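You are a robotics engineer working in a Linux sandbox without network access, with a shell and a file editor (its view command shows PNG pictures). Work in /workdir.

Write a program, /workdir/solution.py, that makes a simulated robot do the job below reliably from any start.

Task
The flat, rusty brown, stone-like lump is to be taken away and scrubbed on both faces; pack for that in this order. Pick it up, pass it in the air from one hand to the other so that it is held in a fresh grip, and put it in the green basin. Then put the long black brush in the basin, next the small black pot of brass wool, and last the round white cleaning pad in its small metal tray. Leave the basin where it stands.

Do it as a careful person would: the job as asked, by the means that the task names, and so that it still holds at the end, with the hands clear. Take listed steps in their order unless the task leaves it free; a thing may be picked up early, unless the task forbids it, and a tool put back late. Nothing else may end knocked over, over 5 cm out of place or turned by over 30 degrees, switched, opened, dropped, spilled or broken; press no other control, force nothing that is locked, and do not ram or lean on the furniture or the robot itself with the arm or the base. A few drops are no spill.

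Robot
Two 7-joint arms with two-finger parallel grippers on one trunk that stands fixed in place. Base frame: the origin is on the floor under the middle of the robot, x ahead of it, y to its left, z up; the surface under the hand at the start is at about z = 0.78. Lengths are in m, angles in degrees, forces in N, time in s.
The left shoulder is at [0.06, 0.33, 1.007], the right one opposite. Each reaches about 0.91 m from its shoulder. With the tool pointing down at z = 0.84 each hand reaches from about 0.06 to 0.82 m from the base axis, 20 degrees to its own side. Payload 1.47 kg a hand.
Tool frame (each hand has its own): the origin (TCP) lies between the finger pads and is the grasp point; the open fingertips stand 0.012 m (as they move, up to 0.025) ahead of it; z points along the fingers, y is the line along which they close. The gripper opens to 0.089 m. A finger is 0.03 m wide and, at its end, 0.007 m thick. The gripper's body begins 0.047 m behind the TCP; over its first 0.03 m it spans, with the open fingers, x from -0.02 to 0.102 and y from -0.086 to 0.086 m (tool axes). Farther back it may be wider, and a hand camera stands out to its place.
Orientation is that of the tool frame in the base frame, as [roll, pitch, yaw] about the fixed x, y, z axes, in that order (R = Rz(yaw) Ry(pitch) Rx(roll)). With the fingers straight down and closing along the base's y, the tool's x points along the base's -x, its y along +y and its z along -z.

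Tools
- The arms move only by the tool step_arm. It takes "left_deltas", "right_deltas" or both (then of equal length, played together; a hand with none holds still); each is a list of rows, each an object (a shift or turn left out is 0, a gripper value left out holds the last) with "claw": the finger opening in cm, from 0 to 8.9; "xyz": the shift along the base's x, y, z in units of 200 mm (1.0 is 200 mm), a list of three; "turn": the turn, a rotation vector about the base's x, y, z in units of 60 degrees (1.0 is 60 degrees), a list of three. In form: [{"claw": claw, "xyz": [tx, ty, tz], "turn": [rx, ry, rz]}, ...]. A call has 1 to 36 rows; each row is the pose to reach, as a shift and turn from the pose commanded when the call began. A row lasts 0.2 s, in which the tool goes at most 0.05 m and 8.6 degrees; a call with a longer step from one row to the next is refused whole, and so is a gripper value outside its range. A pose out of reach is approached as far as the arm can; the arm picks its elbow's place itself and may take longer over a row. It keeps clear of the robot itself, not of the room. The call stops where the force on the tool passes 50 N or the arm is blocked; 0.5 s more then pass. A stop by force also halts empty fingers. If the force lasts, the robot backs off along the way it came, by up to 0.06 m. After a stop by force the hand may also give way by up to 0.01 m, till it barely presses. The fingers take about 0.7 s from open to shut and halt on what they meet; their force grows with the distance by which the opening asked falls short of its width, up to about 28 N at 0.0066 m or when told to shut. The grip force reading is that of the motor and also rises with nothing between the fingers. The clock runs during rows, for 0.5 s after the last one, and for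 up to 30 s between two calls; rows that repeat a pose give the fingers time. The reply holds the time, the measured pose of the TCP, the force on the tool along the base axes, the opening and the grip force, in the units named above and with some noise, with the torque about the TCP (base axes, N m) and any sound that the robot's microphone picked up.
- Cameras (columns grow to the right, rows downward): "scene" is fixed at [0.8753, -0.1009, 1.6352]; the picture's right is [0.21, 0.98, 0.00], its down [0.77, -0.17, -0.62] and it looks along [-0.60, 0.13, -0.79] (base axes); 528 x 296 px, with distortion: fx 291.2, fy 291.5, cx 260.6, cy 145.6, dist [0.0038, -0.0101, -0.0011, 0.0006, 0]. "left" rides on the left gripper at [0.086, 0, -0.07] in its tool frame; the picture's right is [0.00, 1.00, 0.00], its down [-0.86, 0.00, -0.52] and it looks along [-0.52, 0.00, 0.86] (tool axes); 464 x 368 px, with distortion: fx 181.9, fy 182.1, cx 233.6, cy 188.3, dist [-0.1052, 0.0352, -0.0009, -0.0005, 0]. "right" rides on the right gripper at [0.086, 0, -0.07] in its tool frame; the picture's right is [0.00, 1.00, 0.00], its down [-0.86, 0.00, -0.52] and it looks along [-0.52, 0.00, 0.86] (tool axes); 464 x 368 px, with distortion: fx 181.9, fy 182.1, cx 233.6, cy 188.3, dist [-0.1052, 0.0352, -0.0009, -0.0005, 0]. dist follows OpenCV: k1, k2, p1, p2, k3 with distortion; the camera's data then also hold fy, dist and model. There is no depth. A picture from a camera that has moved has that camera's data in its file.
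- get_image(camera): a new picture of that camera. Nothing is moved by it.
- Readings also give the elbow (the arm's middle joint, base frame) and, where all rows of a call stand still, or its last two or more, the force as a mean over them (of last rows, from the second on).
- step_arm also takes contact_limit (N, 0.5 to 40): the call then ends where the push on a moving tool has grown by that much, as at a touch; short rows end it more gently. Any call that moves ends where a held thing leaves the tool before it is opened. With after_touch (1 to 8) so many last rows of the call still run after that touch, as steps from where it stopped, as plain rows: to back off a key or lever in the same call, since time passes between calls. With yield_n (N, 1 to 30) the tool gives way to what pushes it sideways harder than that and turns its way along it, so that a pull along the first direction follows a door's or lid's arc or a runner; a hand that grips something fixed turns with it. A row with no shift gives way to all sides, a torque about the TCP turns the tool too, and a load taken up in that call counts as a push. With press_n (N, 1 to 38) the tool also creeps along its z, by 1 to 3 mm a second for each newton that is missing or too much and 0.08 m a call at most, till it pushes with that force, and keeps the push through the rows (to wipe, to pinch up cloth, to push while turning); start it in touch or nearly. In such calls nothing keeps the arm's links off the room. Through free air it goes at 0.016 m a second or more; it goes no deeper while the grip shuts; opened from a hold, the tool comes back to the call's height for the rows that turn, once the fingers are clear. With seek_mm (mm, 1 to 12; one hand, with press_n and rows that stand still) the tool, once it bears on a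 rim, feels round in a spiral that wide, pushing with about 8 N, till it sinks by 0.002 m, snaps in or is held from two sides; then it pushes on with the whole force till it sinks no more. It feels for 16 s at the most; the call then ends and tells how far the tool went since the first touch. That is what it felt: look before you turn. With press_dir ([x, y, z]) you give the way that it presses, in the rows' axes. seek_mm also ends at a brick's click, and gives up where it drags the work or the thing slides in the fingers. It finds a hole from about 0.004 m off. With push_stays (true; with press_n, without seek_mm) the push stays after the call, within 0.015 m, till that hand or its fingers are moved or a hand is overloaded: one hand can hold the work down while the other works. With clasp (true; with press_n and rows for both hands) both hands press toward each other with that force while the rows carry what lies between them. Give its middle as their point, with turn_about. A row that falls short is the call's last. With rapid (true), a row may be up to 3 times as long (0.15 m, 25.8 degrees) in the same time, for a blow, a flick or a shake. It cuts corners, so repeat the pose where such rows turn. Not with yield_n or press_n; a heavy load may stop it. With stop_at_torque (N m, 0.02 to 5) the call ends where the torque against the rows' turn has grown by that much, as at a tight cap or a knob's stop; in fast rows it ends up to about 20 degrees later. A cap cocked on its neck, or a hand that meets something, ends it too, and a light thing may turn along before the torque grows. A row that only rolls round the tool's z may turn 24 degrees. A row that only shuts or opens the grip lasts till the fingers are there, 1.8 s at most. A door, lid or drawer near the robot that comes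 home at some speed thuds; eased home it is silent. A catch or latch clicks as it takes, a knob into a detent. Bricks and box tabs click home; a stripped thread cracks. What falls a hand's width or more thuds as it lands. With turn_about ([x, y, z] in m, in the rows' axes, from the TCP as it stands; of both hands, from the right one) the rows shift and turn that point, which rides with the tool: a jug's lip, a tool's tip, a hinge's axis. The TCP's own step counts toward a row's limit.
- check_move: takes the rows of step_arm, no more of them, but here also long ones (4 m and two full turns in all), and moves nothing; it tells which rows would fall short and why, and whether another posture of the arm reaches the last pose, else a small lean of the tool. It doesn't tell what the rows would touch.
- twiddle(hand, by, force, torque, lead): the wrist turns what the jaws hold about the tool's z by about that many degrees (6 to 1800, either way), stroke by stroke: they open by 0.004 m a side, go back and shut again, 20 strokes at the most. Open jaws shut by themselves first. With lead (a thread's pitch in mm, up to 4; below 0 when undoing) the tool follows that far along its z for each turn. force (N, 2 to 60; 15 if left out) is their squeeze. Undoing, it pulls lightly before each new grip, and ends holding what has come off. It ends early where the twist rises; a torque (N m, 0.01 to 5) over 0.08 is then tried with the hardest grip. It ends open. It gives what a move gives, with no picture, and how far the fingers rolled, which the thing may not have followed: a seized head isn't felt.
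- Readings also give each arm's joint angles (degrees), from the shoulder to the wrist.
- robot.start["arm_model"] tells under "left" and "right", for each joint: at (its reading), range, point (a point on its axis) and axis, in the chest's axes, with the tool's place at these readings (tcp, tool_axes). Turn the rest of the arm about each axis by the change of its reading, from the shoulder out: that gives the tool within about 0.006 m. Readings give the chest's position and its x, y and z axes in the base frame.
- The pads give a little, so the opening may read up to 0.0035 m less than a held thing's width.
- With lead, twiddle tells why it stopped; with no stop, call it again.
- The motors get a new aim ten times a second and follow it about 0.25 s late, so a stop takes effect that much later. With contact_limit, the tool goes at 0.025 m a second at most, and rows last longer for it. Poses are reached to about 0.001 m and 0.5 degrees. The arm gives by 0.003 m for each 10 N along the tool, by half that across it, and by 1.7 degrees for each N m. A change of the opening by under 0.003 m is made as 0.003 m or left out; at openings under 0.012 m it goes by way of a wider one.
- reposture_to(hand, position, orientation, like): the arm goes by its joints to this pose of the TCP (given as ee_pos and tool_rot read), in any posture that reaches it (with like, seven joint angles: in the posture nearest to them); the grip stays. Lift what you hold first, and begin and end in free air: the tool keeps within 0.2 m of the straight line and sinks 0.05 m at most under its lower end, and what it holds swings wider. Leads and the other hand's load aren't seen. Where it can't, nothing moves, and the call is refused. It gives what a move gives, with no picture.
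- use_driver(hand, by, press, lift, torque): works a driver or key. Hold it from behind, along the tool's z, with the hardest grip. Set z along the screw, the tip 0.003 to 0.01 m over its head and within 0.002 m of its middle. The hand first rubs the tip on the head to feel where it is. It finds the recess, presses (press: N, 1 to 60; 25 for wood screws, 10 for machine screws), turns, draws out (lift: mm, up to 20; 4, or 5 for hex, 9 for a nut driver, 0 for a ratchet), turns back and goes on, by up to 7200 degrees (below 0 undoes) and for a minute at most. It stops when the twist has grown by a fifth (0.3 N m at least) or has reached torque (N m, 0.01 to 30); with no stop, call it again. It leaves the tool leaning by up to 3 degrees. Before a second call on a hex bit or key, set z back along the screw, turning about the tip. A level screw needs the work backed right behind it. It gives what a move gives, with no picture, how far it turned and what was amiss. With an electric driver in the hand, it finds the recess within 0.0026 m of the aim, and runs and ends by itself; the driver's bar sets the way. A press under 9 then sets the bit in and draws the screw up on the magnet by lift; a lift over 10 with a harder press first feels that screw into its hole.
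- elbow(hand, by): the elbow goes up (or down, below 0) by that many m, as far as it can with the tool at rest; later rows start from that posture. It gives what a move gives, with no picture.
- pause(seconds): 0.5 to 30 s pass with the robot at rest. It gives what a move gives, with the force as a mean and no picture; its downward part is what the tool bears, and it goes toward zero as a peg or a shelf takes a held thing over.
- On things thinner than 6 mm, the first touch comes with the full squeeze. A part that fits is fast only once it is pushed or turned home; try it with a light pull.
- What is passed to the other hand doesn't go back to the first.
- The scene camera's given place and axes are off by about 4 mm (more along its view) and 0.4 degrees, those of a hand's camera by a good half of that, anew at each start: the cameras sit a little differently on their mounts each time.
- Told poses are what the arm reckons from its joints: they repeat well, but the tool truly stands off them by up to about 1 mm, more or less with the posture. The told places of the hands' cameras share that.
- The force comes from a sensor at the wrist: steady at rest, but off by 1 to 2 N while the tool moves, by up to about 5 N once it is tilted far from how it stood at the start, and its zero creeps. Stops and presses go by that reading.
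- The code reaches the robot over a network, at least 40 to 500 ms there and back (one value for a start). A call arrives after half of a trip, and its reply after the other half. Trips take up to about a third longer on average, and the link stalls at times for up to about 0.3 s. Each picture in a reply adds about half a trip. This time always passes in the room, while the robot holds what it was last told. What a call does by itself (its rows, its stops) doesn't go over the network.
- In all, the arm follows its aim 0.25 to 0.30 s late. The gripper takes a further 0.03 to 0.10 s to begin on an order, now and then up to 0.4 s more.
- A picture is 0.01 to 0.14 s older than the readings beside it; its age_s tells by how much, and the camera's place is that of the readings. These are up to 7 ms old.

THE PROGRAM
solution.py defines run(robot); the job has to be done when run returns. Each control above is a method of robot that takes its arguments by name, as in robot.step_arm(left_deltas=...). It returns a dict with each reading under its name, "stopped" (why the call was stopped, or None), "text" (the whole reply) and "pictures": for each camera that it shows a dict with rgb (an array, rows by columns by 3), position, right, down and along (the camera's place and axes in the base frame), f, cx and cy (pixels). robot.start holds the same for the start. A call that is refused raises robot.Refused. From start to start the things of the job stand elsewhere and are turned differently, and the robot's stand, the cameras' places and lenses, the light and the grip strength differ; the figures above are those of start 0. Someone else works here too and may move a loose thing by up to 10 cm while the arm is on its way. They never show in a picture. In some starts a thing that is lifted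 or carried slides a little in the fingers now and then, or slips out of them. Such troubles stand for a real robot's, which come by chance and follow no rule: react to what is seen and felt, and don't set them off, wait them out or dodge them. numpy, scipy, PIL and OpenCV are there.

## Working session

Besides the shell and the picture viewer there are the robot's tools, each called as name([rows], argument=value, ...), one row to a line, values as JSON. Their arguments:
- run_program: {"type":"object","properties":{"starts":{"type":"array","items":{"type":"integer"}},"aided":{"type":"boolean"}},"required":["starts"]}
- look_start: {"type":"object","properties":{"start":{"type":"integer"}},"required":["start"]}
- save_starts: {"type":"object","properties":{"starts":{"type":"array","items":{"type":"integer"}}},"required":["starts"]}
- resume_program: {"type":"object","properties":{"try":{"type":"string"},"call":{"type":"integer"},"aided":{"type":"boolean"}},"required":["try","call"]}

Start 0 reads:
time: 0.0
left_ee_pos: [0.4061, 0.2229, 1.1]
left_tool_rot: [180.0, -0.1, -179.9]
left_contact_force: [0.0, 0.0, 0.0]
left_torque: [0.0, 0.0, 0.0]
left_gripper_width: 0.0888
left_gripper_force: 0.2
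left_joint angles: [85.7, -38.7, -46.6, 115.1, -27.0, 93.4, -135.4]
left_elbow: [0.0859, 0.4871, 1.258]
right_ee_pos: [0.3597, -0.1543, 1.1042]
right_tool_rot: [-179.9, -0.1, -179.9]
right_contact_force: [0.0, 0.0, 0.0]
right_torque: [0.0, 0.0, 0.0]
right_gripper_width: 0.0888
right_gripper_force: 0.0
right_joint angles: [57.3, -26.9, -20.1, 118.1, -9.0, 87.5, -140.4]
right_elbow: [0.028, -0.4139, 1.291]
chest position: [0.0, 0.0001, 1.0071]
chest axes: [[1.0, 0.0004, 0.0], [-0.0004, 1.0, 0.0], [0.0, 0.0, 1.0]]
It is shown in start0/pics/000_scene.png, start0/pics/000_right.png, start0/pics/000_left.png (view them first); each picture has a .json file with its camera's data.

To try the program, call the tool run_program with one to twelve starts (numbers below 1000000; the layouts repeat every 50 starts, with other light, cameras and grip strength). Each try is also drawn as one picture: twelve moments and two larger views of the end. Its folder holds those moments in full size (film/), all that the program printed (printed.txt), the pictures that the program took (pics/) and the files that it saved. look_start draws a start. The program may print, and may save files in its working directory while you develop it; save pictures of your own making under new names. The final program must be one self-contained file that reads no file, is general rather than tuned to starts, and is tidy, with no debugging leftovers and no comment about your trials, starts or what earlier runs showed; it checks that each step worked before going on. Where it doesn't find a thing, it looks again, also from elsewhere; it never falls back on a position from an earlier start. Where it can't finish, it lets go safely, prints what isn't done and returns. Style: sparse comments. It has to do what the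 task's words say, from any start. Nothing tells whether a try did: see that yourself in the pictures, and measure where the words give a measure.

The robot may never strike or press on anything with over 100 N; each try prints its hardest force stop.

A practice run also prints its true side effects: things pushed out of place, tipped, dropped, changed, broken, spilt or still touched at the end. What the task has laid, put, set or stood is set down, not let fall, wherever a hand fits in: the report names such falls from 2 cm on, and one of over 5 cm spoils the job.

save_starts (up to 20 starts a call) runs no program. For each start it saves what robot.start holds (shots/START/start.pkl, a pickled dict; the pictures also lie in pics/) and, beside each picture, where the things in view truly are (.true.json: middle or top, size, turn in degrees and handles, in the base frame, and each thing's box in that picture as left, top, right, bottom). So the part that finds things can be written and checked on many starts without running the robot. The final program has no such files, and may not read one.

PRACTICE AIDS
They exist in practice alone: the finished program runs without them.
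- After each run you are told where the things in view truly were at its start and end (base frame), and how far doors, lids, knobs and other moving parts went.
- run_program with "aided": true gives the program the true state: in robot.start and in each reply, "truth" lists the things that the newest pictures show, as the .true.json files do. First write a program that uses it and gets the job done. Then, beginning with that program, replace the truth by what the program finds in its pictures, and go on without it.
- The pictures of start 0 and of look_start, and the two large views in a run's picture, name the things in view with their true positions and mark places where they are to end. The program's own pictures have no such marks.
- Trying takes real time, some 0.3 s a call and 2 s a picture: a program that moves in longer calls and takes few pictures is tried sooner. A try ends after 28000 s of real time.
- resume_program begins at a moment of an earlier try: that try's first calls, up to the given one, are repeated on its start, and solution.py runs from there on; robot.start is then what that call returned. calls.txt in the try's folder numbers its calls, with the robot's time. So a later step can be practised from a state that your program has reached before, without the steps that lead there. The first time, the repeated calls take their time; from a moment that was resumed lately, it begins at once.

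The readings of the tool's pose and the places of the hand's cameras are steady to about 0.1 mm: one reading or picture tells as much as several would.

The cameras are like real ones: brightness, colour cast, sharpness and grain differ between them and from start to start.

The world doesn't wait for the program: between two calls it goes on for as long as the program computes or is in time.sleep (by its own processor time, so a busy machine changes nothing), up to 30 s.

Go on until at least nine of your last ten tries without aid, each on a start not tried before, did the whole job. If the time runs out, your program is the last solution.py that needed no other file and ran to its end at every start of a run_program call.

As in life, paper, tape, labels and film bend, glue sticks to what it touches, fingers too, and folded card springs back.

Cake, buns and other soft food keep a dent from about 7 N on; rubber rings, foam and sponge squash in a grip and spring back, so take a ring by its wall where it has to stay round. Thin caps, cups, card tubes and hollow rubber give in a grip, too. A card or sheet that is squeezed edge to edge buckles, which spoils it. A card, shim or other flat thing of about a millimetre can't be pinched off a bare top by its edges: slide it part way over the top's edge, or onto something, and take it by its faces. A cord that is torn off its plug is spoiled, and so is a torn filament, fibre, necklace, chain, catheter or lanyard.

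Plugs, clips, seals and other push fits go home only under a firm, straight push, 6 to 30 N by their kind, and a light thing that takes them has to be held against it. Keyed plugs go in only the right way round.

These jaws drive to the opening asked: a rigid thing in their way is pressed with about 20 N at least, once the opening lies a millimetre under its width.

```bash
cd /workdir; ls -laR . | head -50; cat start0/pics/*.json; nproc; free -g; python3 -c "import cv2, numpy, scipy; print(cv2.__version__, numpy.__version__, scipy.__version__)"; pip list 2>/dev/null
```

```text
.:
total 16
drwxr-xr-x  4 agent agent 4096 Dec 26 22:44 .
drwxr-xr-x 22 root  root  4096 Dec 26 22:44 ..
drwxr-xr-x  2 agent agent 4096 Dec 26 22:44 pics
drwxr-xr-x  3 agent agent 4096 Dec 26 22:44 start0

./pics:
total 8
drwxr-xr-x 2 agent agent 4096 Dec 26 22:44 .
drwxr-xr-x 4 agent agent 4096 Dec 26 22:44 ..

./start0:
total 12
drwxr-xr-x 3 agent agent 4096 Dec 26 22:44 .
drwxr-xr-x 4 agent agent 4096 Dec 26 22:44 ..
drwxr-xr-x 2 agent agent 4096 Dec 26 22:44 pics

./start0/pics:
total 804
drwxr-xr-x 2 agent agent   4096 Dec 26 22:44 .
drwxr-xr-x 3 agent agent   4096 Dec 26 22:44 ..
-rw-r--r-- 1 agent agent    272 Jan  1  1970 000_left.json
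-rw-r--r-- 1 agent agent 272074 Jan  1  1970 000_left.png
-rw-r--r-- 1 agent agent    278 Jan  1  1970 000_right.json
-rw-r--r-- 1 agent agent 252928 Jan  1  1970 000_right.png
-rw-r--r-- 1 agent agent    277 Jan  1  1970 000_scene.json
-rw-r--r-- 1 agent agent 272233 Jan  1  1970 000_scene.png
{"position": [0.3197, 0.2227, 1.1701], "right": [-0.0006, 1.0, 0.0009], "down": [0.8566, 0.0, 0.5159], "along": [0.5159, 0.0011, -0.8566], "f": 181.9, "cx": 233.6, "cy": 188.3, "fy": 182.1, "dist": [-0.1052, 0.0352, -0.0009, -0.0005, 0], "model": "radial", "age_s": 0.083}{"position": [0.2738, -0.1543, 1.1743], "right": [-0.0003, 1.0, -0.0009], "down": [0.8565, 0.0008, 0.5162], "along": [0.5162, -0.0006, -0.8565], "f": 181.9, "cx": 233.6, "cy": 188.3, "fy": 182.1, "dist": [-0.1052, 0.0352, -0.0009, -0.0005, 0], "model": "radial", "age_s": 0.084}{"position": [0.8753, -0.1009, 1.6352], "right": [0.2129, 0.9771, 0.0], "down": [0.7693, -0.1676, -0.6165], "along": [-0.6024, 0.1313, -0.7874], "f": 291.2, "cx": 260.6, "cy": 145.6, "fy": 291.5, "dist": [0.0038, -0.0101, -0.0011, 0.0006, 0], "model": "radial", "age_s": 0.093}2
               total        used        free      shared  buff/cache   available
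Mem:               3           0           3           0           0           3
Swap:              0           0           0
4.12.0 2.3.5 1.16.1
```

View /workdir/start0/pics/000_scene.png

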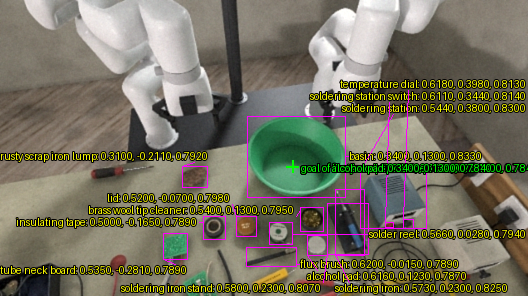

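View /workdir/start0/pics/000_right.png

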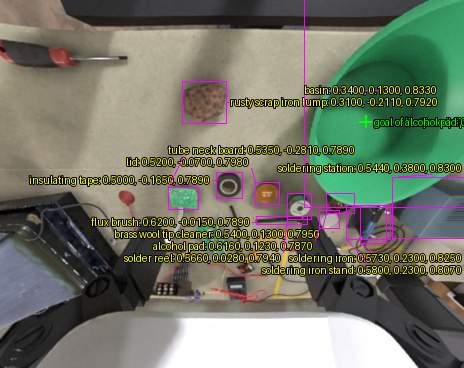

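View /workdir/start0/pics/000_left.png

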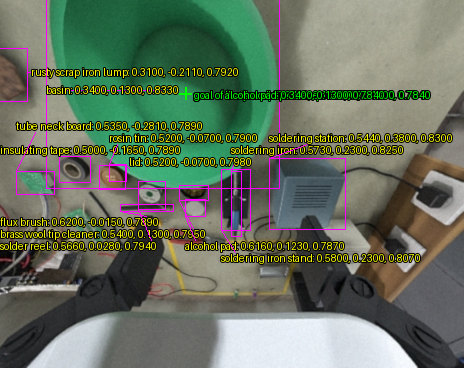

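save_starts(starts=[0,1,2,3,4,5,6,7,8,9,10,11,12,13,14,15,16,17,18,19])

```text
shots/0: start.pkl, pics/000_scene.true.json, pics/000_right.true.json, pics/000_left.true.json
shots/1: start.pkl, pics/000_scene.true.json, pics/000_right.true.json, pics/000_left.true.json
shots/2: start.pkl, pics/000_scene.true.json, pics/000_right.true.json, pics/000_left.true.json
shots/3: start.pkl, pics/000_scene.true.json, pics/000_right.true.json, pics/000_left.true.json
shots/4: start.pkl, pics/000_scene.true.json, pics/000_right.true.json, pics/000_left.true.json
shots/5: start.pkl, pics/000_scene.true.json, pics/000_right.true.json, pics/000_left.true.json
shots/6: start.pkl, pics/000_scene.true.json, pics/000_right.true.json, pics/000_left.true.json
shots/7: start.pkl, pics/000_scene.true.json, pics/000_right.true.json, pics/000_left.true.json
shots/8: start.pkl, pics/000_scene.true.json, pics/000_right.true.json, pics/000_left.true.json
shots/9: start.pkl, pics/000_scene.true.json, pics/000_right.true.json, pics/000_left.true.json
shots/10: start.pkl, pics/000_scene.true.json, pics/000_right.true.json, pics/000_left.true.json
shots/11: start.pkl, pics/000_scene.true.json, pics/000_right.true.json, pics/000_left.true.json
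shots/12: start.pkl, pics/000_scene.true.json, pics/000_right.true.json, pics/000_left.true.json
shots/13: start.pkl, pics/000_scene.true.json, pics/000_right.true.json, pics/000_left.true.json
shots/14: start.pkl, pics/000_scene.true.json, pics/000_right.true.json, pics/000_left.true.json
shots/15: start.pkl, pics/000_scene.true.json, pics/000_right.true.json, pics/000_left.true.json
shots/16: start.pkl, pics/000_scene.true.json, pics/000_right.true.json, pics/000_left.true.json
shots/17: start.pkl, pics/000_scene.true.json, pics/000_right.true.json, pics/000_left.true.json
shots/18: start.pkl, pics/000_scene.true.json, pics/000_right.true.json, pics/000_left.true.json
shots/19: start.pkl, pics/000_scene.true.json, pics/000_right.true.json, pics/000_left.true.json
```

```bash
cd /workdir; ls shots/0 shots/0/pics; cat shots/0/pics/000_scene.true.json; python3 -c "
import pickle
d=pickle.load(open('shots/0/start.pkl','rb'))
for k,v in d.items():
    if k=='pictures':
        for c,p in v.items(): print(c,{a:(b if a!='rgb' else b.shape) for a,b in p.items()})
    else: print(k,repr(v))
"
```

```text
shots/0:
pics
start.pkl

shots/0/pics:
000_left.json
000_left.png
000_left.true.json
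000_right.json
000_right.png
000_right.true.json
000_scene.json
000_scene.png
000_scene.true.json
{"time_s": 0.0, "things": [{"name": "rusty scrap iron lump", "centre": [0.31, -0.211, 0.792], "size": [0.09, 0.074, 0.024], "yaw": -61.0, "tilt": 0, "foot_top_z": [0.78, 0.804], "box": [182, 166, 207, 187]}, {"name": "basin", "top": [0.34, 0.13, 0.784], "size": [0.164, 0.164], "yaw": 90.0}, {"name": "flux brush", "centre": [0.62, -0.015, 0.789], "size": [0.15, 0.012, 0.018], "yaw": 94.0, "tilt": 0, "foot_top_z": [0.78, 0.798], "box": [246, 247, 296, 266]}, {"name": "brass wool tip cleaner", "centre": [0.54, 0.13, 0.795], "size": [0.068, 0.066, 0.03], "yaw": 90.0, "tilt": 0, "foot_top_z": [0.78, 0.81], "box": [300, 207, 323, 231]}, {"name": "alcohol pad", "centre": [0.616, 0.123, 0.787], "size": [0.056, 0.055, 0.014], "yaw": 86.0, "tilt": 0, "foot_top_z": [0.78, 0.793], "box": [307, 235, 327, 255]}, {"name": "basin", "centre": [0.34, 0.13, 0.833], "size": [0.316, 0.308, 0.107], "yaw": 90.0, "tilt": 0, "foot_top_z": [0.78, 0.887], "box": [247, 116, 345, 197]}, {"name": "soldering iron", "centre": [0.573, 0.23, 0.825], "size": [0.21, 0.022, 0.022], "yaw": -180.0, "tilt": 0, "foot_top_z": [0.813, 0.837], "box": [335, 189, 364, 255]}, {"name": "soldering station", "centre": [0.544, 0.38, 0.83], "size": [0.12, 0.138, 0.1], "yaw": 90.0, "tilt": 0, "foot_top_z": [0.78, 0.88], "box": [360, 170, 426, 228]}, {"name": "insulating tape", "centre": [0.5, -0.165, 0.789], "size": [0.062, 0.062, 0.019], "yaw": 90.0, "tilt": 0, "foot_top_z": [0.78, 0.799], "box": [203, 216, 225, 239]}, {"name": "lid", "centre": [0.52, -0.07, 0.798], "size": [0.062, 0.062, 0.01], "yaw": 90.0, "tilt": 0, "foot_top_z": [0.793, 0.803], "box": [236, 216, 256, 236]}, {"name": "soldering iron stand", "centre": [0.58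, 0.23, 0.807], "size": [0.07, 0.15, 0.055], "yaw": 90.0, "tilt": 0, "foot_top_z": [0.78, 0.835], "box": [327, 203, 368, 254]}, {"name": "rosin tin", "centre": [0.52, -0.07, 0.79], "size": [0.054, 0.054, 0.019], "yaw": 90.0, "tilt": 0, "foot_top_z": [0.78, 0.799]}, {"name": "soldering station switch", "centre": [0.611, 0.344, 0.814], "handles": [[0.615, 0.344, 0.814]], "moves": "turns", "axis": [0.0, -1.0, 0.0], "pivot": [0.607, 0.344, 0.815], "now": -12.0, "shut_open": [-12.0, 12.0], "box": [385, 222, 393, 227]}, {"name": "tube neck board", "centre": [0.535, -0.281, 0.789], "size": [0.07, 0.06, 0.019], "yaw": 90.0, "tilt": 7, "foot_top_z": [0.775, 0.803], "box": [163, 233, 187, 259]}, {"name": "solder reel", "centre": [0.566, 0.028, 0.794], "size": [0.074, 0.062, 0.029], "yaw": 70.0, "tilt": 0, "foot_top_z": [0.78, 0.809], "box": [269, 222, 292, 244]}, {"name": "temperature dial", "centre": [0.618, 0.398, 0.813], "handles": [[0.622, 0.398, 0.813]], "moves": "turns", "axis": [-1.0, 0.0, 0.0], "pivot": [0.606, 0.398, 0.813], "now": 0.0, "shut_open": [0.0, 270.0], "box": [403, 219, 413, 228]}]}stopped None
text 'time: 0.0\nleft_ee_pos: [0.4061, 0.2229, 1.1]\nleft_tool_rot: [180.0, -0.1, -179.9]\nleft_contact_force: [0.0, 0.0, 0.0]\nleft_torque: [0.0, 0.0, 0.0]\nleft_gripper_width: 0.0888\nleft_gripper_force: 0.2\nleft_joint angles: [85.7, -38.7, -46.6, 115.1, -27.0, 93.4, -135.4]\nleft_elbow: [0.0859, 0.4871, 1.258]\nright_ee_pos: [0.3597, -0.1543, 1.1042]\nright_tool_rot: [-179.9, -0.1, -179.9]\nright_contact_force: [0.0, 0.0, 0.0]\nright_torque: [0.0, 0.0, 0.0]\nright_gripper_width: 0.0888\nright_gripper_force: 0.0\nright_joint angles: [57.3, -26.9, -20.1, 118.1, -9.0, 87.5, -140.4]\nright_elbow: [0.028, -0.4139, 1.291]\nchest position: [0.0, 0.0001, 1.0071]\nchest axes: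 [[1.0, 0.0004, 0.0], [-0.0004, 1.0, 0.0], [0.0, 0.0, 1.0]]'
time 0.0
left_ee_pos [0.4061, 0.2229, 1.1]
left_tool_rot [180.0, -0.1, -179.9]
left_contact_force [0.0, 0.0, 0.0]
left_torque [0.0, 0.0, 0.0]
left_gripper_width 0.0888
left_gripper_force 0.2
left_joint angles [85.7, -38.7, -46.6, 115.1, -27.0, 93.4, -135.4]
left_elbow [0.0859, 0.4871, 1.258]
right_ee_pos [0.3597, -0.1543, 1.1042]
right_tool_rot [-179.9, -0.1, -179.9]
right_contact_force [0.0, 0.0, 0.0]
right_torque [0.0, 0.0, 0.0]
right_gripper_width 0.0888
right_gripper_force 0.0
right_joint angles [57.3, -26.9, -20.1, 118.1, -9.0, 87.5, -140.4]
right_elbow [0.028, -0.4139, 1.291]
chest position [0.0, 0.0001, 1.0071]
chest axes [[1.0, 0.0004, 0.0], [-0.0004, 1.0, 0.0], [0.0, 0.0, 1.0]]
scene {'position': array([ 0.8753, -0.1009,  1.6352]), 'right': array([0.2129, 0.9771, 0.    ]), 'down': array([ 0.7693, -0.1676, -0.6165]), 'along': array([-0.6024,  0.1313, -0.7874]), 'f': 291.2, 'cx': 260.6, 'cy': 145.6, 'fy': 291.5, 'dist': array([ 0.0038, -0.0101, -0.0011,  0.0006,  0.    ]), 'model': 'radial', 'age_s': 0.093, 'rgb': (296, 528, 3)}
right {'position': array([ 0.2738, -0.1543,  1.1743]), 'right': array([-3.e-04,  1.e+00, -9.e-04]), 'down': array([8.565e-01, 8.000e-04, 5.162e-01]), 'along': array([ 5.162e-01, -6.000e-04, -8.565e-01]), 'f': 181.9, 'cx': 233.6, 'cy': 188.3, 'fy': 182.1, 'dist': array([-0.1052,  0.0352, -0.0009, -0.0005,  0.    ]), 'model': 'radial', 'age_s': 0.084, 'rgb': (368, 464, 3)}
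left {'position': array([0.3197, 0.2227, 1.1701]), 'right': array([-6.e-04,  1.e+00,  9.e-04]), 'down': array([0.8566, 0.    , 0.5159]), 'along': array([ 0.5159,  0.0011, -0.8566]), 'f': 181.9, 'cx': 233.6, 'cy': 188.3, 'fy': 182.1, 'dist': array([-0.1052,  0.0352, -0.0009, -0.0005,  0.    ]), 'model': 'radial', 'age_s': 0.083, 'rgb': (368, 464, 3)}
arm_model {'left': {'at': [85.73, -38.7, -46.61, 115.09, -27.02, 93.39, -135.45], 'range': [[-175.0, 175.0], [-116.0, 118.0], [-175.0, 175.0], [-3.0, 181.0], [-175.0, 175.0], [-95.0, 178.0], [-175.0, 175.0]], 'point': [[0.06, 0.33, 0.0], [0.06, 0.33, 0.0], [0.0464, 0.5127, 0.2287], [0.0865, 0.4874, 0.2512], [0.3523, 0.2758, 0.34], [0.3523, 0.2758, 0.34], [0.4064, 0.2226, 0.2429]], 'axis': [[0.0, 0.0, -1.0], [0.9972, 0.0744, 0.0], [0.0465, -0.6235, -0.7805], [0.6429, 0.6167, -0.4543], [-0.7122, 0.6996, -0.0581], [0.7008, 0.7134, -0.0009], [0.0013, -0.0001, 1.0]], 'slides': [False, False, False, False, False, False, False], 'tcp': [0.4062, 0.2226, 0.0931], 'tool_axes': [[-1.0, -0.0011, 0.0013], [-0.0011, 1.0, 0.0001], [-0.0013, 0.0001, -1.0]]}, 'right': {'at': [57.34, -26.86, -20.09, 118.12, -8.96, 87.46, -140.36], 'range': [[-175.0, 175.0], [-116.0, 118.0], [-175.0, 175.0], [-3.0, 181.0], [-175.0, 175.0], [-95.0, 178.0], [-175.0, 175.0]], 'point': [[0.06, -0.33, 0.0], [0.06, -0.33, 0.0], [-0.0114, -0.4414, 0.2614], [0.0275, -0.4141, 0.2837], [0.3012, -0.2027, 0.3443], [0.3012, -0.2027, 0.3443], [0.3596, -0.1543, 0.2471]], 'axis': [[0.0, 0.0, 1.0], [-0.8419, 0.5397, 0.0], [-0.2438, -0.3803, 0.8922], [-0.6253, 0.7648, 0.1552], [0.7688, 0.6379, -0.0464], [-0.6386, 0.7696, -0.0005], [-0.0012, -0.0016, -1.0]], 'slides': [False, False, False, False, False, False, False], 'tcp': [0.3594, -0.1545, 0.0973], 'tool_axes': [[-1.0, -0.0007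, 0.0012], [-0.0007, 1.0, -0.0016], [-0.0012, -0.0016, -1.0]]}}
```

save_starts(starts=[20,21,22,23,24,25,26,27,28,29,30,31,32,33,34,35,36,37,38,39])

```text
shots/20: start.pkl, pics/000_scene.true.json, pics/000_right.true.json, pics/000_left.true.json
shots/21: start.pkl, pics/000_scene.true.json, pics/000_right.true.json, pics/000_left.true.json
shots/22: start.pkl, pics/000_scene.true.json, pics/000_right.true.json, pics/000_left.true.json
shots/23: start.pkl, pics/000_scene.true.json, pics/000_right.true.json, pics/000_left.true.json
shots/24: start.pkl, pics/000_scene.true.json, pics/000_right.true.json, pics/000_left.true.json
shots/25: start.pkl, pics/000_scene.true.json, pics/000_right.true.json, pics/000_left.true.json
shots/26: start.pkl, pics/000_scene.true.json, pics/000_right.true.json, pics/000_left.true.json
shots/27: start.pkl, pics/000_scene.true.json, pics/000_right.true.json, pics/000_left.true.json
shots/28: start.pkl, pics/000_scene.true.json, pics/000_right.true.json, pics/000_left.true.json
shots/29: start.pkl, pics/000_scene.true.json, pics/000_right.true.json, pics/000_left.true.json
shots/30: start.pkl, pics/000_scene.true.json, pics/000_right.true.json, pics/000_left.true.json
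shots/31: start.pkl, pics/000_scene.true.json, pics/000_right.true.json, pics/000_left.true.json
shots/32: start.pkl, pics/000_scene.true.json, pics/000_right.true.json, pics/000_left.true.json
shots/33: start.pkl, pics/000_scene.true.json, pics/000_right.true.json, pics/000_left.true.json
shots/34: start.pkl, pics/000_scene.true.json, pics/000_right.true.json, pics/000_left.true.json
shots/35: start.pkl, pics/000_scene.true.json, pics/000_right.true.json, pics/000_left.true.json
shots/36: start.pkl, pics/000_scene.true.json, pics/000_right.true.json, pics/000_left.true.json
shots/37: start.pkl, pics/000_scene.true.json, pics/000_right.true.json, pics/000_left.true.json
shots/38: start.pkl, pics/000_scene.true.json, pics/000_right.true.json, pics/000_left.true.json
shots/39: start.pkl, pics/000_scene.true.json, pics/000_right.true.json, pics/000_left.true.json
```

```bash
cd /workdir; mkdir -p dev view; cat > dev/common.py <<'E'
import pickle, json, numpy as np, cv2, glob, os
def load(s):
    return pickle.load(open(f'/workdir/shots/{s}/start.pkl','rb'))
def truth(s):
    T={}
    for c in ('scene','left','right'):
        for t in json.load(open(f'/workdir/shots/{s}/pics/000_{c}.true.json'))['things']:
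            if 'centre' in t: T.setdefault(t['name'],t)
    return T
def sheet(imgs, cols, path, labels=None):
    h=max(i.shape[0] for i in imgs); w=max(i.shape[1] for i in imgs)
    rows=(len(imgs)+cols-1)//cols
    S=np.zeros((rows*h,cols*w,3),np.uint8)
    for k,i in enumerate(imgs):
        if i.ndim==2: i=np.dstack([i]*3)
        i=np.ascontiguousarray(i).copy()
        if labels: cv2.putText(i,str(labels[k]),(3,14),cv2.FONT_HERSHEY_SIMPLEX,0.5,(255,255,0),1)
        S[k//cols*h:k//cols*h+i.shape[0],k%cols*w:k%cols*w+i.shape[1]]=i
    cv2.imwrite(path,S[:,:,::-1])
E
cd dev; python3 -c "
from common import *
for n in ['rusty scrap iron lump','flux brush','brass wool tip cleaner','alcohol pad','basin']:
    print(n)
    for s in range(0,40,2):
        t=truth(s).get(n)
        print(s, t and (t['centre'],t['size'],t['yaw'],t['tilt'],t['foot_top_z']))
for s in range(12):
    d=load(s); print(s,d['left_ee_pos'],d['right_ee_pos'],d['left_tool_rot'],d['chest position'],d['pictures']['scene']['position'],d['pictures']['scene']['f'],d['pictures']['left']['f'])
sheet([load(s)['pictures']['scene']['rgb'] for s in range(12)],3,'../view/a.png',list(range(12)))
print(set(n for s in range(40) for n in truth(s)))
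"
```

```text
rusty scrap iron lump
0 ([0.31, -0.211, 0.792], [0.09, 0.074, 0.024], -61.0, 0, [0.78, 0.804])
2 ([0.29, -0.208, 0.792], [0.09, 0.074, 0.024], 68.0, 0, [0.78, 0.804])
4 ([0.367, -0.123, 0.792], [0.09, 0.074, 0.024], -6.0, 0, [0.78, 0.804])
6 ([0.352, -0.345, 0.792], [0.09, 0.074, 0.024], -56.0, 0, [0.78, 0.804])
8 ([0.316, -0.242, 0.792], [0.09, 0.074, 0.024], -24.0, 0, [0.78, 0.804])
10 ([0.374, -0.065, 0.792], [0.09, 0.074, 0.024], -87.0, 0, [0.78, 0.804])
12 ([0.359, -0.138, 0.792], [0.09, 0.074, 0.024], 159.0, 0, [0.78, 0.804])
14 ([0.295, -0.17, 0.792], [0.09, 0.074, 0.024], -28.0, 0, [0.78, 0.804])
16 ([0.292, -0.182, 0.792], [0.09, 0.074, 0.024], -120.0, 0, [0.78, 0.804])
18 ([0.383, -0.316, 0.792], [0.09, 0.074, 0.024], 177.0, 0, [0.78, 0.804])
20 ([0.258, -0.075, 0.792], [0.09, 0.074, 0.024], 159.0, 0, [0.78, 0.804])
22 ([0.323, -0.056, 0.792], [0.09, 0.074, 0.024], -126.0, 0, [0.78, 0.804])
24 ([0.371, -0.325, 0.792], [0.09, 0.074, 0.024], 45.0, 0, [0.78, 0.804])
26 ([0.294, -0.158, 0.792], [0.09, 0.074, 0.024], 176.0, 0, [0.78, 0.804])
28 ([0.414, -0.209, 0.792], [0.09, 0.074, 0.024], 13.0, 0, [0.78, 0.804])
30 ([0.366, -0.203, 0.792], [0.09, 0.074, 0.024], 110.0, 0, [0.78, 0.804])
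32 ([0.348, -0.112, 0.792], [0.09, 0.074, 0.024], -93.0, 0, [0.78, 0.804])
34 ([0.279, -0.254, 0.792], [0.09, 0.074, 0.024], 165.0, 0, [0.78, 0.804])
36 ([0.413, -0.365, 0.792], [0.09, 0.074, 0.024], 22.0, 0, [0.78, 0.804])
38 ([0.236, -0.205, 0.792], [0.09, 0.074, 0.024], -73.0, 0, [0.78, 0.804])
flux brush
0 ([0.62, -0.015, 0.789], [0.15, 0.012, 0.018], 94.0, 0, [0.78, 0.798])
2 ([0.62, -0.015, 0.789], [0.15, 0.012, 0.018], 94.0, 0, [0.78, 0.798])
4 ([0.836, 0.128, 0.789], [0.15, 0.012, 0.018], 64.0, 0, [0.78, 0.798])
6 ([0.62, -0.015, 0.789], [0.15, 0.012, 0.018], 94.0, 0, [0.78, 0.798])
8 ([0.62, 0.035, 0.789], [0.15, 0.012, 0.018], 94.0, 0, [0.78, 0.798])
10 ([0.62, 0.035, 0.789], [0.15, 0.012, 0.018], 94.0, 0, [0.78, 0.798])
12 ([0.62, 0.035, 0.789], [0.15, 0.012, 0.018], 94.0, 0, [0.78, 0.798])
14 ([0.62, -0.015, 0.789], [0.15, 0.012, 0.018], 94.0, 0, [0.78, 0.798])
16 ([0.62, 0.035, 0.789], [0.15, 0.012, 0.018], 94.0, 0, [0.78, 0.798])
18 ([0.62, -0.015, 0.789], [0.15, 0.012, 0.018], 94.0, 0, [0.78, 0.798])
20 ([0.632, 0.02, 0.789], [0.15, 0.012, 0.018], 89.0, 0, [0.78, 0.798])
22 ([0.62, 0.035, 0.789], [0.15, 0.012, 0.018], 94.0, 0, [0.78, 0.798])
24 ([0.62, -0.015, 0.789], [0.15, 0.012, 0.018], 94.0, 0, [0.78, 0.798])
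26 ([0.62, -0.015, 0.789], [0.15, 0.012, 0.018], 94.0, 0, [0.78, 0.798])
28 ([0.67, 0.035, 0.789], [0.15, 0.012, 0.018], 94.0, 0, [0.78, 0.798])
30 ([0.67, -0.065, 0.789], [0.15, 0.012, 0.018], 94.0, 0, [0.78, 0.798])
32 ([0.67, 0.035, 0.789], [0.15, 0.012, 0.018], 94.0, 0, [0.78, 0.798])
34 ([0.62, -0.015, 0.789], [0.15, 0.012, 0.018], 94.0, 0, [0.78, 0.798])
36 ([0.62, -0.015, 0.789], [0.15, 0.012, 0.018], 94.0, 0, [0.78, 0.798])
38 ([0.62, -0.015, 0.789], [0.15, 0.012, 0.018], 94.0, 0, [0.78, 0.798])
brass wool tip cleaner
0 ([0.54, 0.13, 0.795], [0.068, 0.066, 0.03], 90.0, 0, [0.78, 0.81])
2 ([0.54, 0.13, 0.795], [0.068, 0.066, 0.03], 90.0, 0, [0.78, 0.81])
4 ([0.54, 0.13, 0.795], [0.068, 0.066, 0.03], 90.0, 0, [0.78, 0.81])
6 ([0.54, 0.13, 0.795], [0.068, 0.066, 0.03], 90.0, 0, [0.78, 0.81])
8 ([0.54, 0.18, 0.795], [0.068, 0.066, 0.03], 90.0, 0, [0.78, 0.81])
10 ([0.54, 0.18, 0.795], [0.068, 0.066, 0.03], 90.0, 0, [0.78, 0.81])
12 ([0.54, 0.18, 0.795], [0.068, 0.066, 0.03], 90.0, 0, [0.78, 0.81])
14 ([0.54, 0.13, 0.795], [0.068, 0.066, 0.03], 90.0, 0, [0.78, 0.81])
16 ([0.54, 0.18, 0.795], [0.068, 0.066, 0.03], 90.0, 0, [0.78, 0.81])
18 ([0.549, 0.14, 0.795], [0.068, 0.066, 0.03], -176.0, 0, [0.78, 0.81])
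20 ([0.54, 0.18, 0.795], [0.068, 0.066, 0.03], 90.0, 0, [0.78, 0.81])
22 ([0.622, 0.184, 0.795], [0.068, 0.066, 0.03], 37.0, 0, [0.78, 0.81])
24 ([0.54, 0.13, 0.795], [0.068, 0.066, 0.03], 90.0, 0, [0.78, 0.81])
26 ([0.54, 0.13, 0.795], [0.068, 0.066, 0.03], 90.0, 0, [0.78, 0.81])
28 ([0.59, 0.18, 0.795], [0.068, 0.066, 0.03], 90.0, 0, [0.78, 0.81])
30 ([0.59, 0.08, 0.795], [0.068, 0.066, 0.03], 90.0, 0, [0.78, 0.81])
32 ([0.651, 0.182, 0.795], [0.068, 0.066, 0.03], -44.0, 0, [0.78, 0.81])
34 ([0.54, 0.13, 0.795], [0.068, 0.066, 0.03], 90.0, 0, [0.78, 0.81])
36 ([0.561, 0.136, 0.795], [0.068, 0.066, 0.03], 176.0, 0, [0.78, 0.81])
38 ([0.54, 0.13, 0.795], [0.068, 0.066, 0.03], 90.0, 0, [0.78, 0.81])
alcohol pad
0 ([0.616, 0.123, 0.787], [0.056, 0.055, 0.014], 86.0, 0, [0.78, 0.793])
2 ([0.64, 0.127, 0.787], [0.056, 0.055, 0.014], 41.0, 0, [0.78, 0.793])
4 ([0.66, 0.107, 0.787], [0.056, 0.055, 0.014], -145.0, 0, [0.78, 0.793])
6 ([0.625, 0.14, 0.787], [0.056, 0.055, 0.014], 90.0, 0, [0.78, 0.793])
8 ([0.663, 0.184, 0.787], [0.056, 0.055, 0.014], -69.0, 0, [0.78, 0.793])
10 ([0.625, 0.19, 0.787], [0.056, 0.055, 0.014], 90.0, 0, [0.78, 0.793])
12 ([0.625, 0.19, 0.787], [0.056, 0.055, 0.014], 90.0, 0, [0.78, 0.793])
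14 ([0.624, 0.123, 0.787], [0.056, 0.055, 0.014], 24.0, 0, [0.78, 0.793])
16 ([0.65, 0.174, 0.787], [0.056, 0.055, 0.014], 128.0, 0, [0.78, 0.793])
18 ([0.649, 0.135, 0.787], [0.056, 0.055, 0.014], -128.0, 0, [0.78, 0.793])
20 ([0.659, 0.184, 0.787], [0.056, 0.055, 0.014], -111.0, 0, [0.78, 0.793])
22 ([0.827, 0.182, 0.787], [0.056, 0.055, 0.014], 123.0, 0, [0.78, 0.793])
24 ([0.652, 0.123, 0.787], [0.056, 0.055, 0.014], 97.0, 0, [0.78, 0.793])
26 ([0.631, 0.145, 0.787], [0.056, 0.055, 0.014], 100.0, 0, [0.78, 0.793])
28 ([0.709, 0.177, 0.787], [0.056, 0.055, 0.014], -145.0, 0, [0.78, 0.793])
30 ([0.685, 0.091, 0.787], [0.056, 0.055, 0.014], 85.0, 0, [0.78, 0.793])
32 ([0.908, 0.274, 0.787], [0.056, 0.055, 0.014], 90.0, 0, [0.78, 0.793])
34 ([0.646, 0.138, 0.787], [0.056, 0.055, 0.014], 31.0, 0, [0.78, 0.793])
36 ([0.664, 0.151, 0.787], [0.056, 0.055, 0.014], 88.0, 0, [0.78, 0.793])
38 ([0.635, 0.133, 0.787], [0.056, 0.055, 0.014], 118.0, 0, [0.78, 0.793])
basin
0 ([0.34, 0.13, 0.833], [0.316, 0.308, 0.107], 90.0, 0, [0.78, 0.887])
2 ([0.34, 0.13, 0.833], [0.316, 0.308, 0.107], 90.0, 0, [0.78, 0.887])
4 ([0.34, 0.13, 0.833], [0.316, 0.308, 0.107], 90.0, 0, [0.78, 0.887])
6 ([0.34, 0.13, 0.833], [0.316, 0.308, 0.107], 90.0, 0, [0.78, 0.887])
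8 ([0.34, 0.18, 0.833], [0.316, 0.308, 0.107], 90.0, 0, [0.78, 0.887])
10 ([0.34, 0.18, 0.833], [0.316, 0.308, 0.107], 90.0, 0, [0.78, 0.887])
12 ([0.34, 0.18, 0.833], [0.316, 0.308, 0.107], 90.0, 0, [0.78, 0.887])
14 ([0.34, 0.13, 0.833], [0.316, 0.308, 0.107], 90.0, 0, [0.78, 0.887])
16 ([0.34, 0.18, 0.833], [0.316, 0.308, 0.107], 90.0, 0, [0.78, 0.887])
18 ([0.34, 0.13, 0.833], [0.316, 0.308, 0.107], 90.0, 0, [0.78, 0.887])
20 ([0.34, 0.18, 0.833], [0.316, 0.308, 0.107], 90.0, 0, [0.78, 0.887])
22 ([0.34, 0.18, 0.833], [0.316, 0.308, 0.107], 90.0, 0, [0.78, 0.887])
24 ([0.34, 0.13, 0.833], [0.316, 0.308, 0.107], 90.0, 0, [0.78, 0.887])
26 ([0.34, 0.13, 0.833], [0.316, 0.308, 0.107], 90.0, 0, [0.78, 0.887])
28 ([0.39, 0.18, 0.833], [0.316, 0.308, 0.107], 90.0, 0, [0.78, 0.887])
30 ([0.39, 0.08, 0.833], [0.316, 0.308, 0.107], 90.0, 0, [0.78, 0.887])
32 ([0.39, 0.18, 0.833], [0.316, 0.308, 0.107], 90.0, 0, [0.78, 0.887])
34 ([0.34, 0.13, 0.833], [0.316, 0.308, 0.107], 90.0, 0, [0.78, 0.887])
36 ([0.34, 0.13, 0.833], [0.316, 0.308, 0.107], 90.0, 0, [0.78, 0.887])
38 ([0.34, 0.13, 0.833], [0.316, 0.308, 0.107], 90.0, 0, [0.78, 0.887])
0 [0.4061, 0.2229, 1.1] [0.3597, -0.1543, 1.1042] [180.0, -0.1, -179.9] [0.0, 0.0001, 1.0071] [ 0.8753 -0.1009  1.6352] 291.2 181.9
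1 [0.3657, 0.1392, 1.2069] [0.3641, -0.1426, 1.179] [-179.9, 0.0, -180.0] [0.0, -0.0002, 1.0069] [ 1.1015 -0.1812  1.4006] 324.3 181.9
2 [0.3922, 0.2459, 1.1728] [0.3649, -0.1422, 1.1172] [-180.0, 0.0, -179.9] [-0.0, -0.0, 1.0072] [0.9577 0.3911 1.4378] 323.1 181.9
3 [0.3634, 0.1447, 1.1483] [0.3663, -0.1397, 1.1754] [-179.9, 0.0, -179.9] [-0.0001, 0.0001, 1.0071] [ 0.9304 -0.2554  1.598 ] 308.0 181.9
4 [0.3455, 0.1845, 1.1992] [0.3757, -0.1125, 1.1396] [-180.0, -0.1, 180.0] [-0.0, 0.0001, 1.007] [ 0.7415 -0.4165  1.7301] 394.8 181.9
5 [0.3521, 0.1718, 1.2036] [0.3668, -0.1375, 1.1435] [180.0, 0.0, -180.0] [-0.0001, 0.0001, 1.0072] [ 1.0447 -0.4137  1.4345] 371.6 181.9
6 [0.4078, 0.2183, 1.1466] [0.3526, -0.1692, 1.116] [-179.9, -0.2, -179.9] [0.0, 0.0, 1.0071] [ 1.0406 -0.136   1.5286] 320.7 181.9
7 [0.3759, 0.2705, 1.1167] [0.4598, -0.0531, 1.1302] [-179.9, 0.0, -179.9] [0.0001, 0.0001, 1.007] [ 0.9322 -0.0158  1.6074] 291.4 181.9
8 [0.3144, 0.2329, 1.159] [0.3746, -0.1134, 1.1351] [-180.0, 0.0, 180.0] [0.0001, 0.0, 1.007] [ 0.9817 -0.303   1.5483] 330.9 181.9
9 [0.3474, 0.1804, 1.1478] [0.3653, -0.1416, 1.1844] [-180.0, 0.0, -180.0] [-0.0001, 0.0, 1.007] [ 0.7954 -0.6094  1.6322] 403.7 181.9
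10 [0.3102, 0.2402, 1.1943] [0.3756, -0.11, 1.1731] [-180.0, 0.1, 179.9] [-0.0002, -0.0001, 1.007] [ 0.9213 -0.3519  1.4153] 309.9 181.9
11 [0.3431, 0.1886, 1.1067] [0.377, -0.1078, 1.165] [-180.0, 0.0, -179.9] [-0.0001, 0.0001, 1.0069] [ 1.0466 -0.571   1.5769] 364.0 181.9
{'small circuit board', 'soldering station switch', 'capacitor discharger', 'soldering iron stand', 'temperature dial', 'flux brush', 'tube neck board', 'alcohol pad', 'solder reel', 'brass wool tip cleaner', 'rosin tin', 'thick cable offcut', 'lid', 'soldering iron', 'basin', 'cross screwdriver', 'soldering station', 'rusty scrap iron lump', 'soldering iron cord', 'insulating tape'}
```

View /workdir/view/a.png

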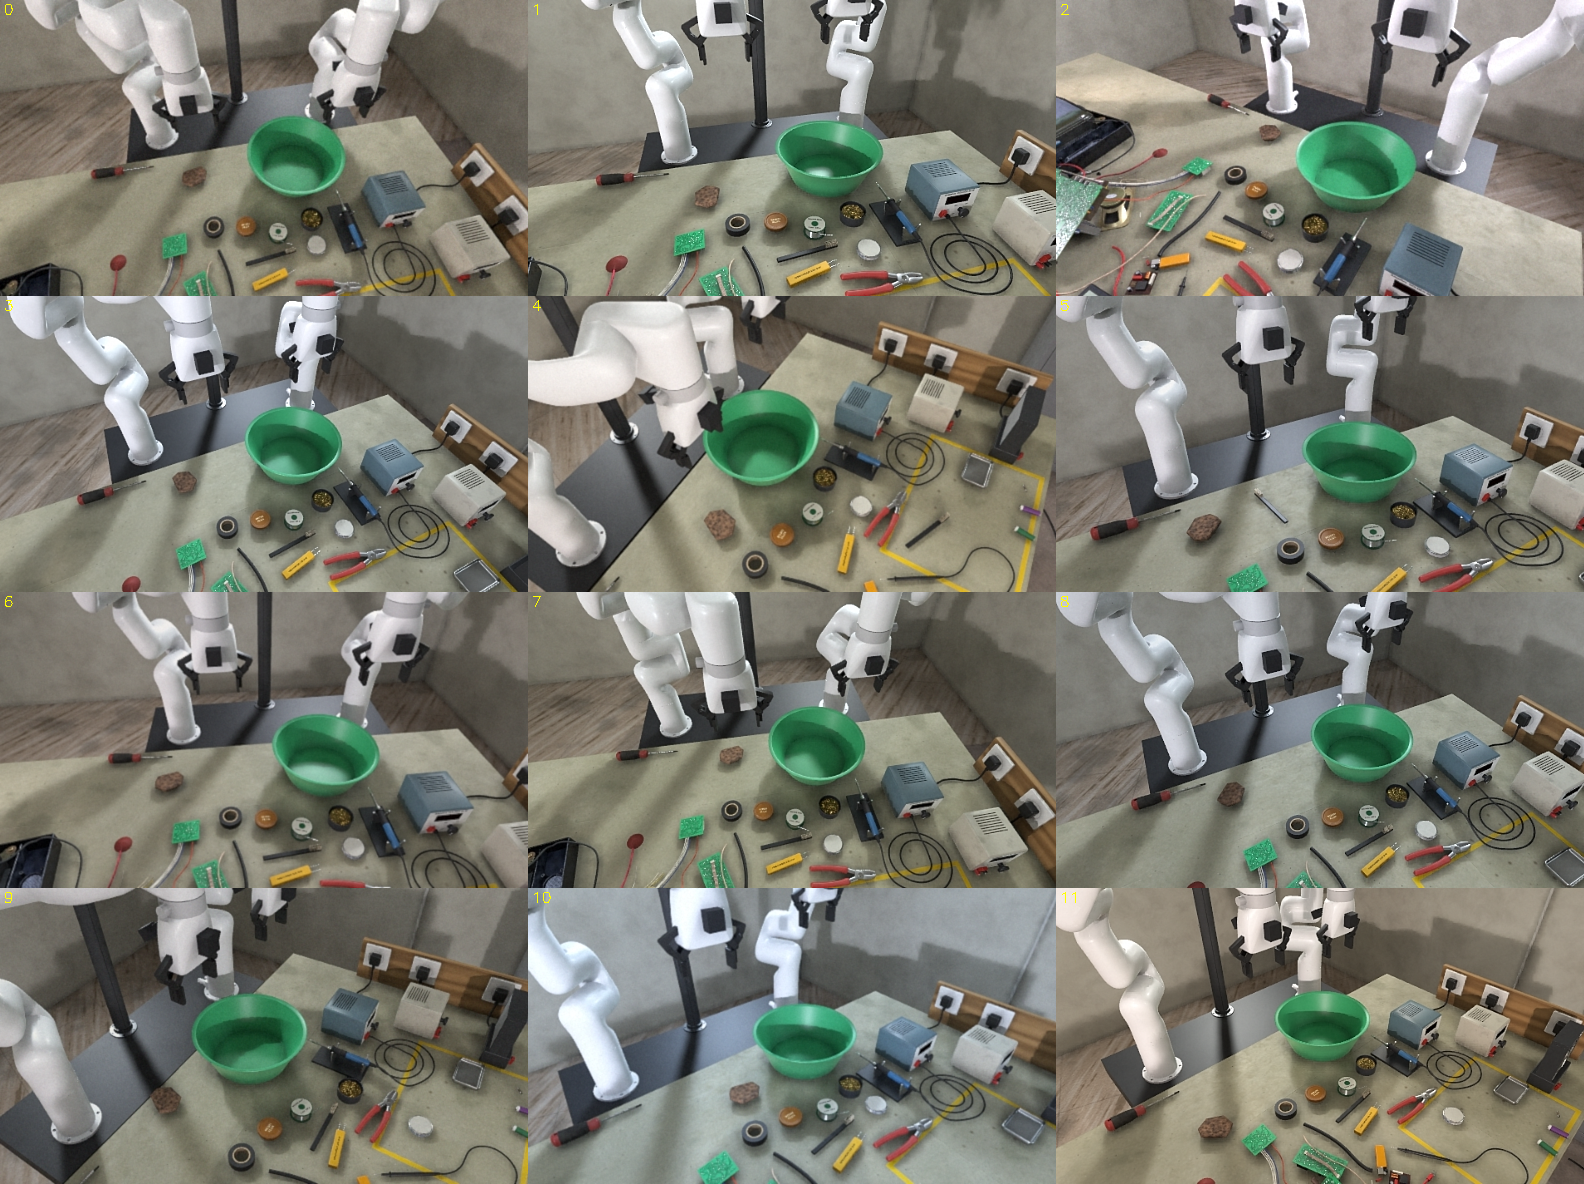

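save_starts(starts=[40,41,42,43,44,45,46,47,48,49])

```text
shots/40: start.pkl, pics/000_scene.true.json, pics/000_right.true.json, pics/000_left.true.json
shots/41: start.pkl, pics/000_scene.true.json, pics/000_right.true.json, pics/000_left.true.json
shots/42: start.pkl, pics/000_scene.true.json, pics/000_right.true.json, pics/000_left.true.json
shots/43: start.pkl, pics/000_scene.true.json, pics/000_right.true.json, pics/000_left.true.json
shots/44: start.pkl, pics/000_scene.true.json, pics/000_right.true.json, pics/000_left.true.json
shots/45: start.pkl, pics/000_scene.true.json, pics/000_right.true.json, pics/000_left.true.json
shots/46: start.pkl, pics/000_scene.true.json, pics/000_right.true.json, pics/000_left.true.json
shots/47: start.pkl, pics/000_scene.true.json, pics/000_right.true.json, pics/000_left.true.json
shots/48: start.pkl, pics/000_scene.true.json, pics/000_right.true.json, pics/000_left.true.json
shots/49: start.pkl, pics/000_scene.true.json, pics/000_right.true.json, pics/000_left.true.json
```

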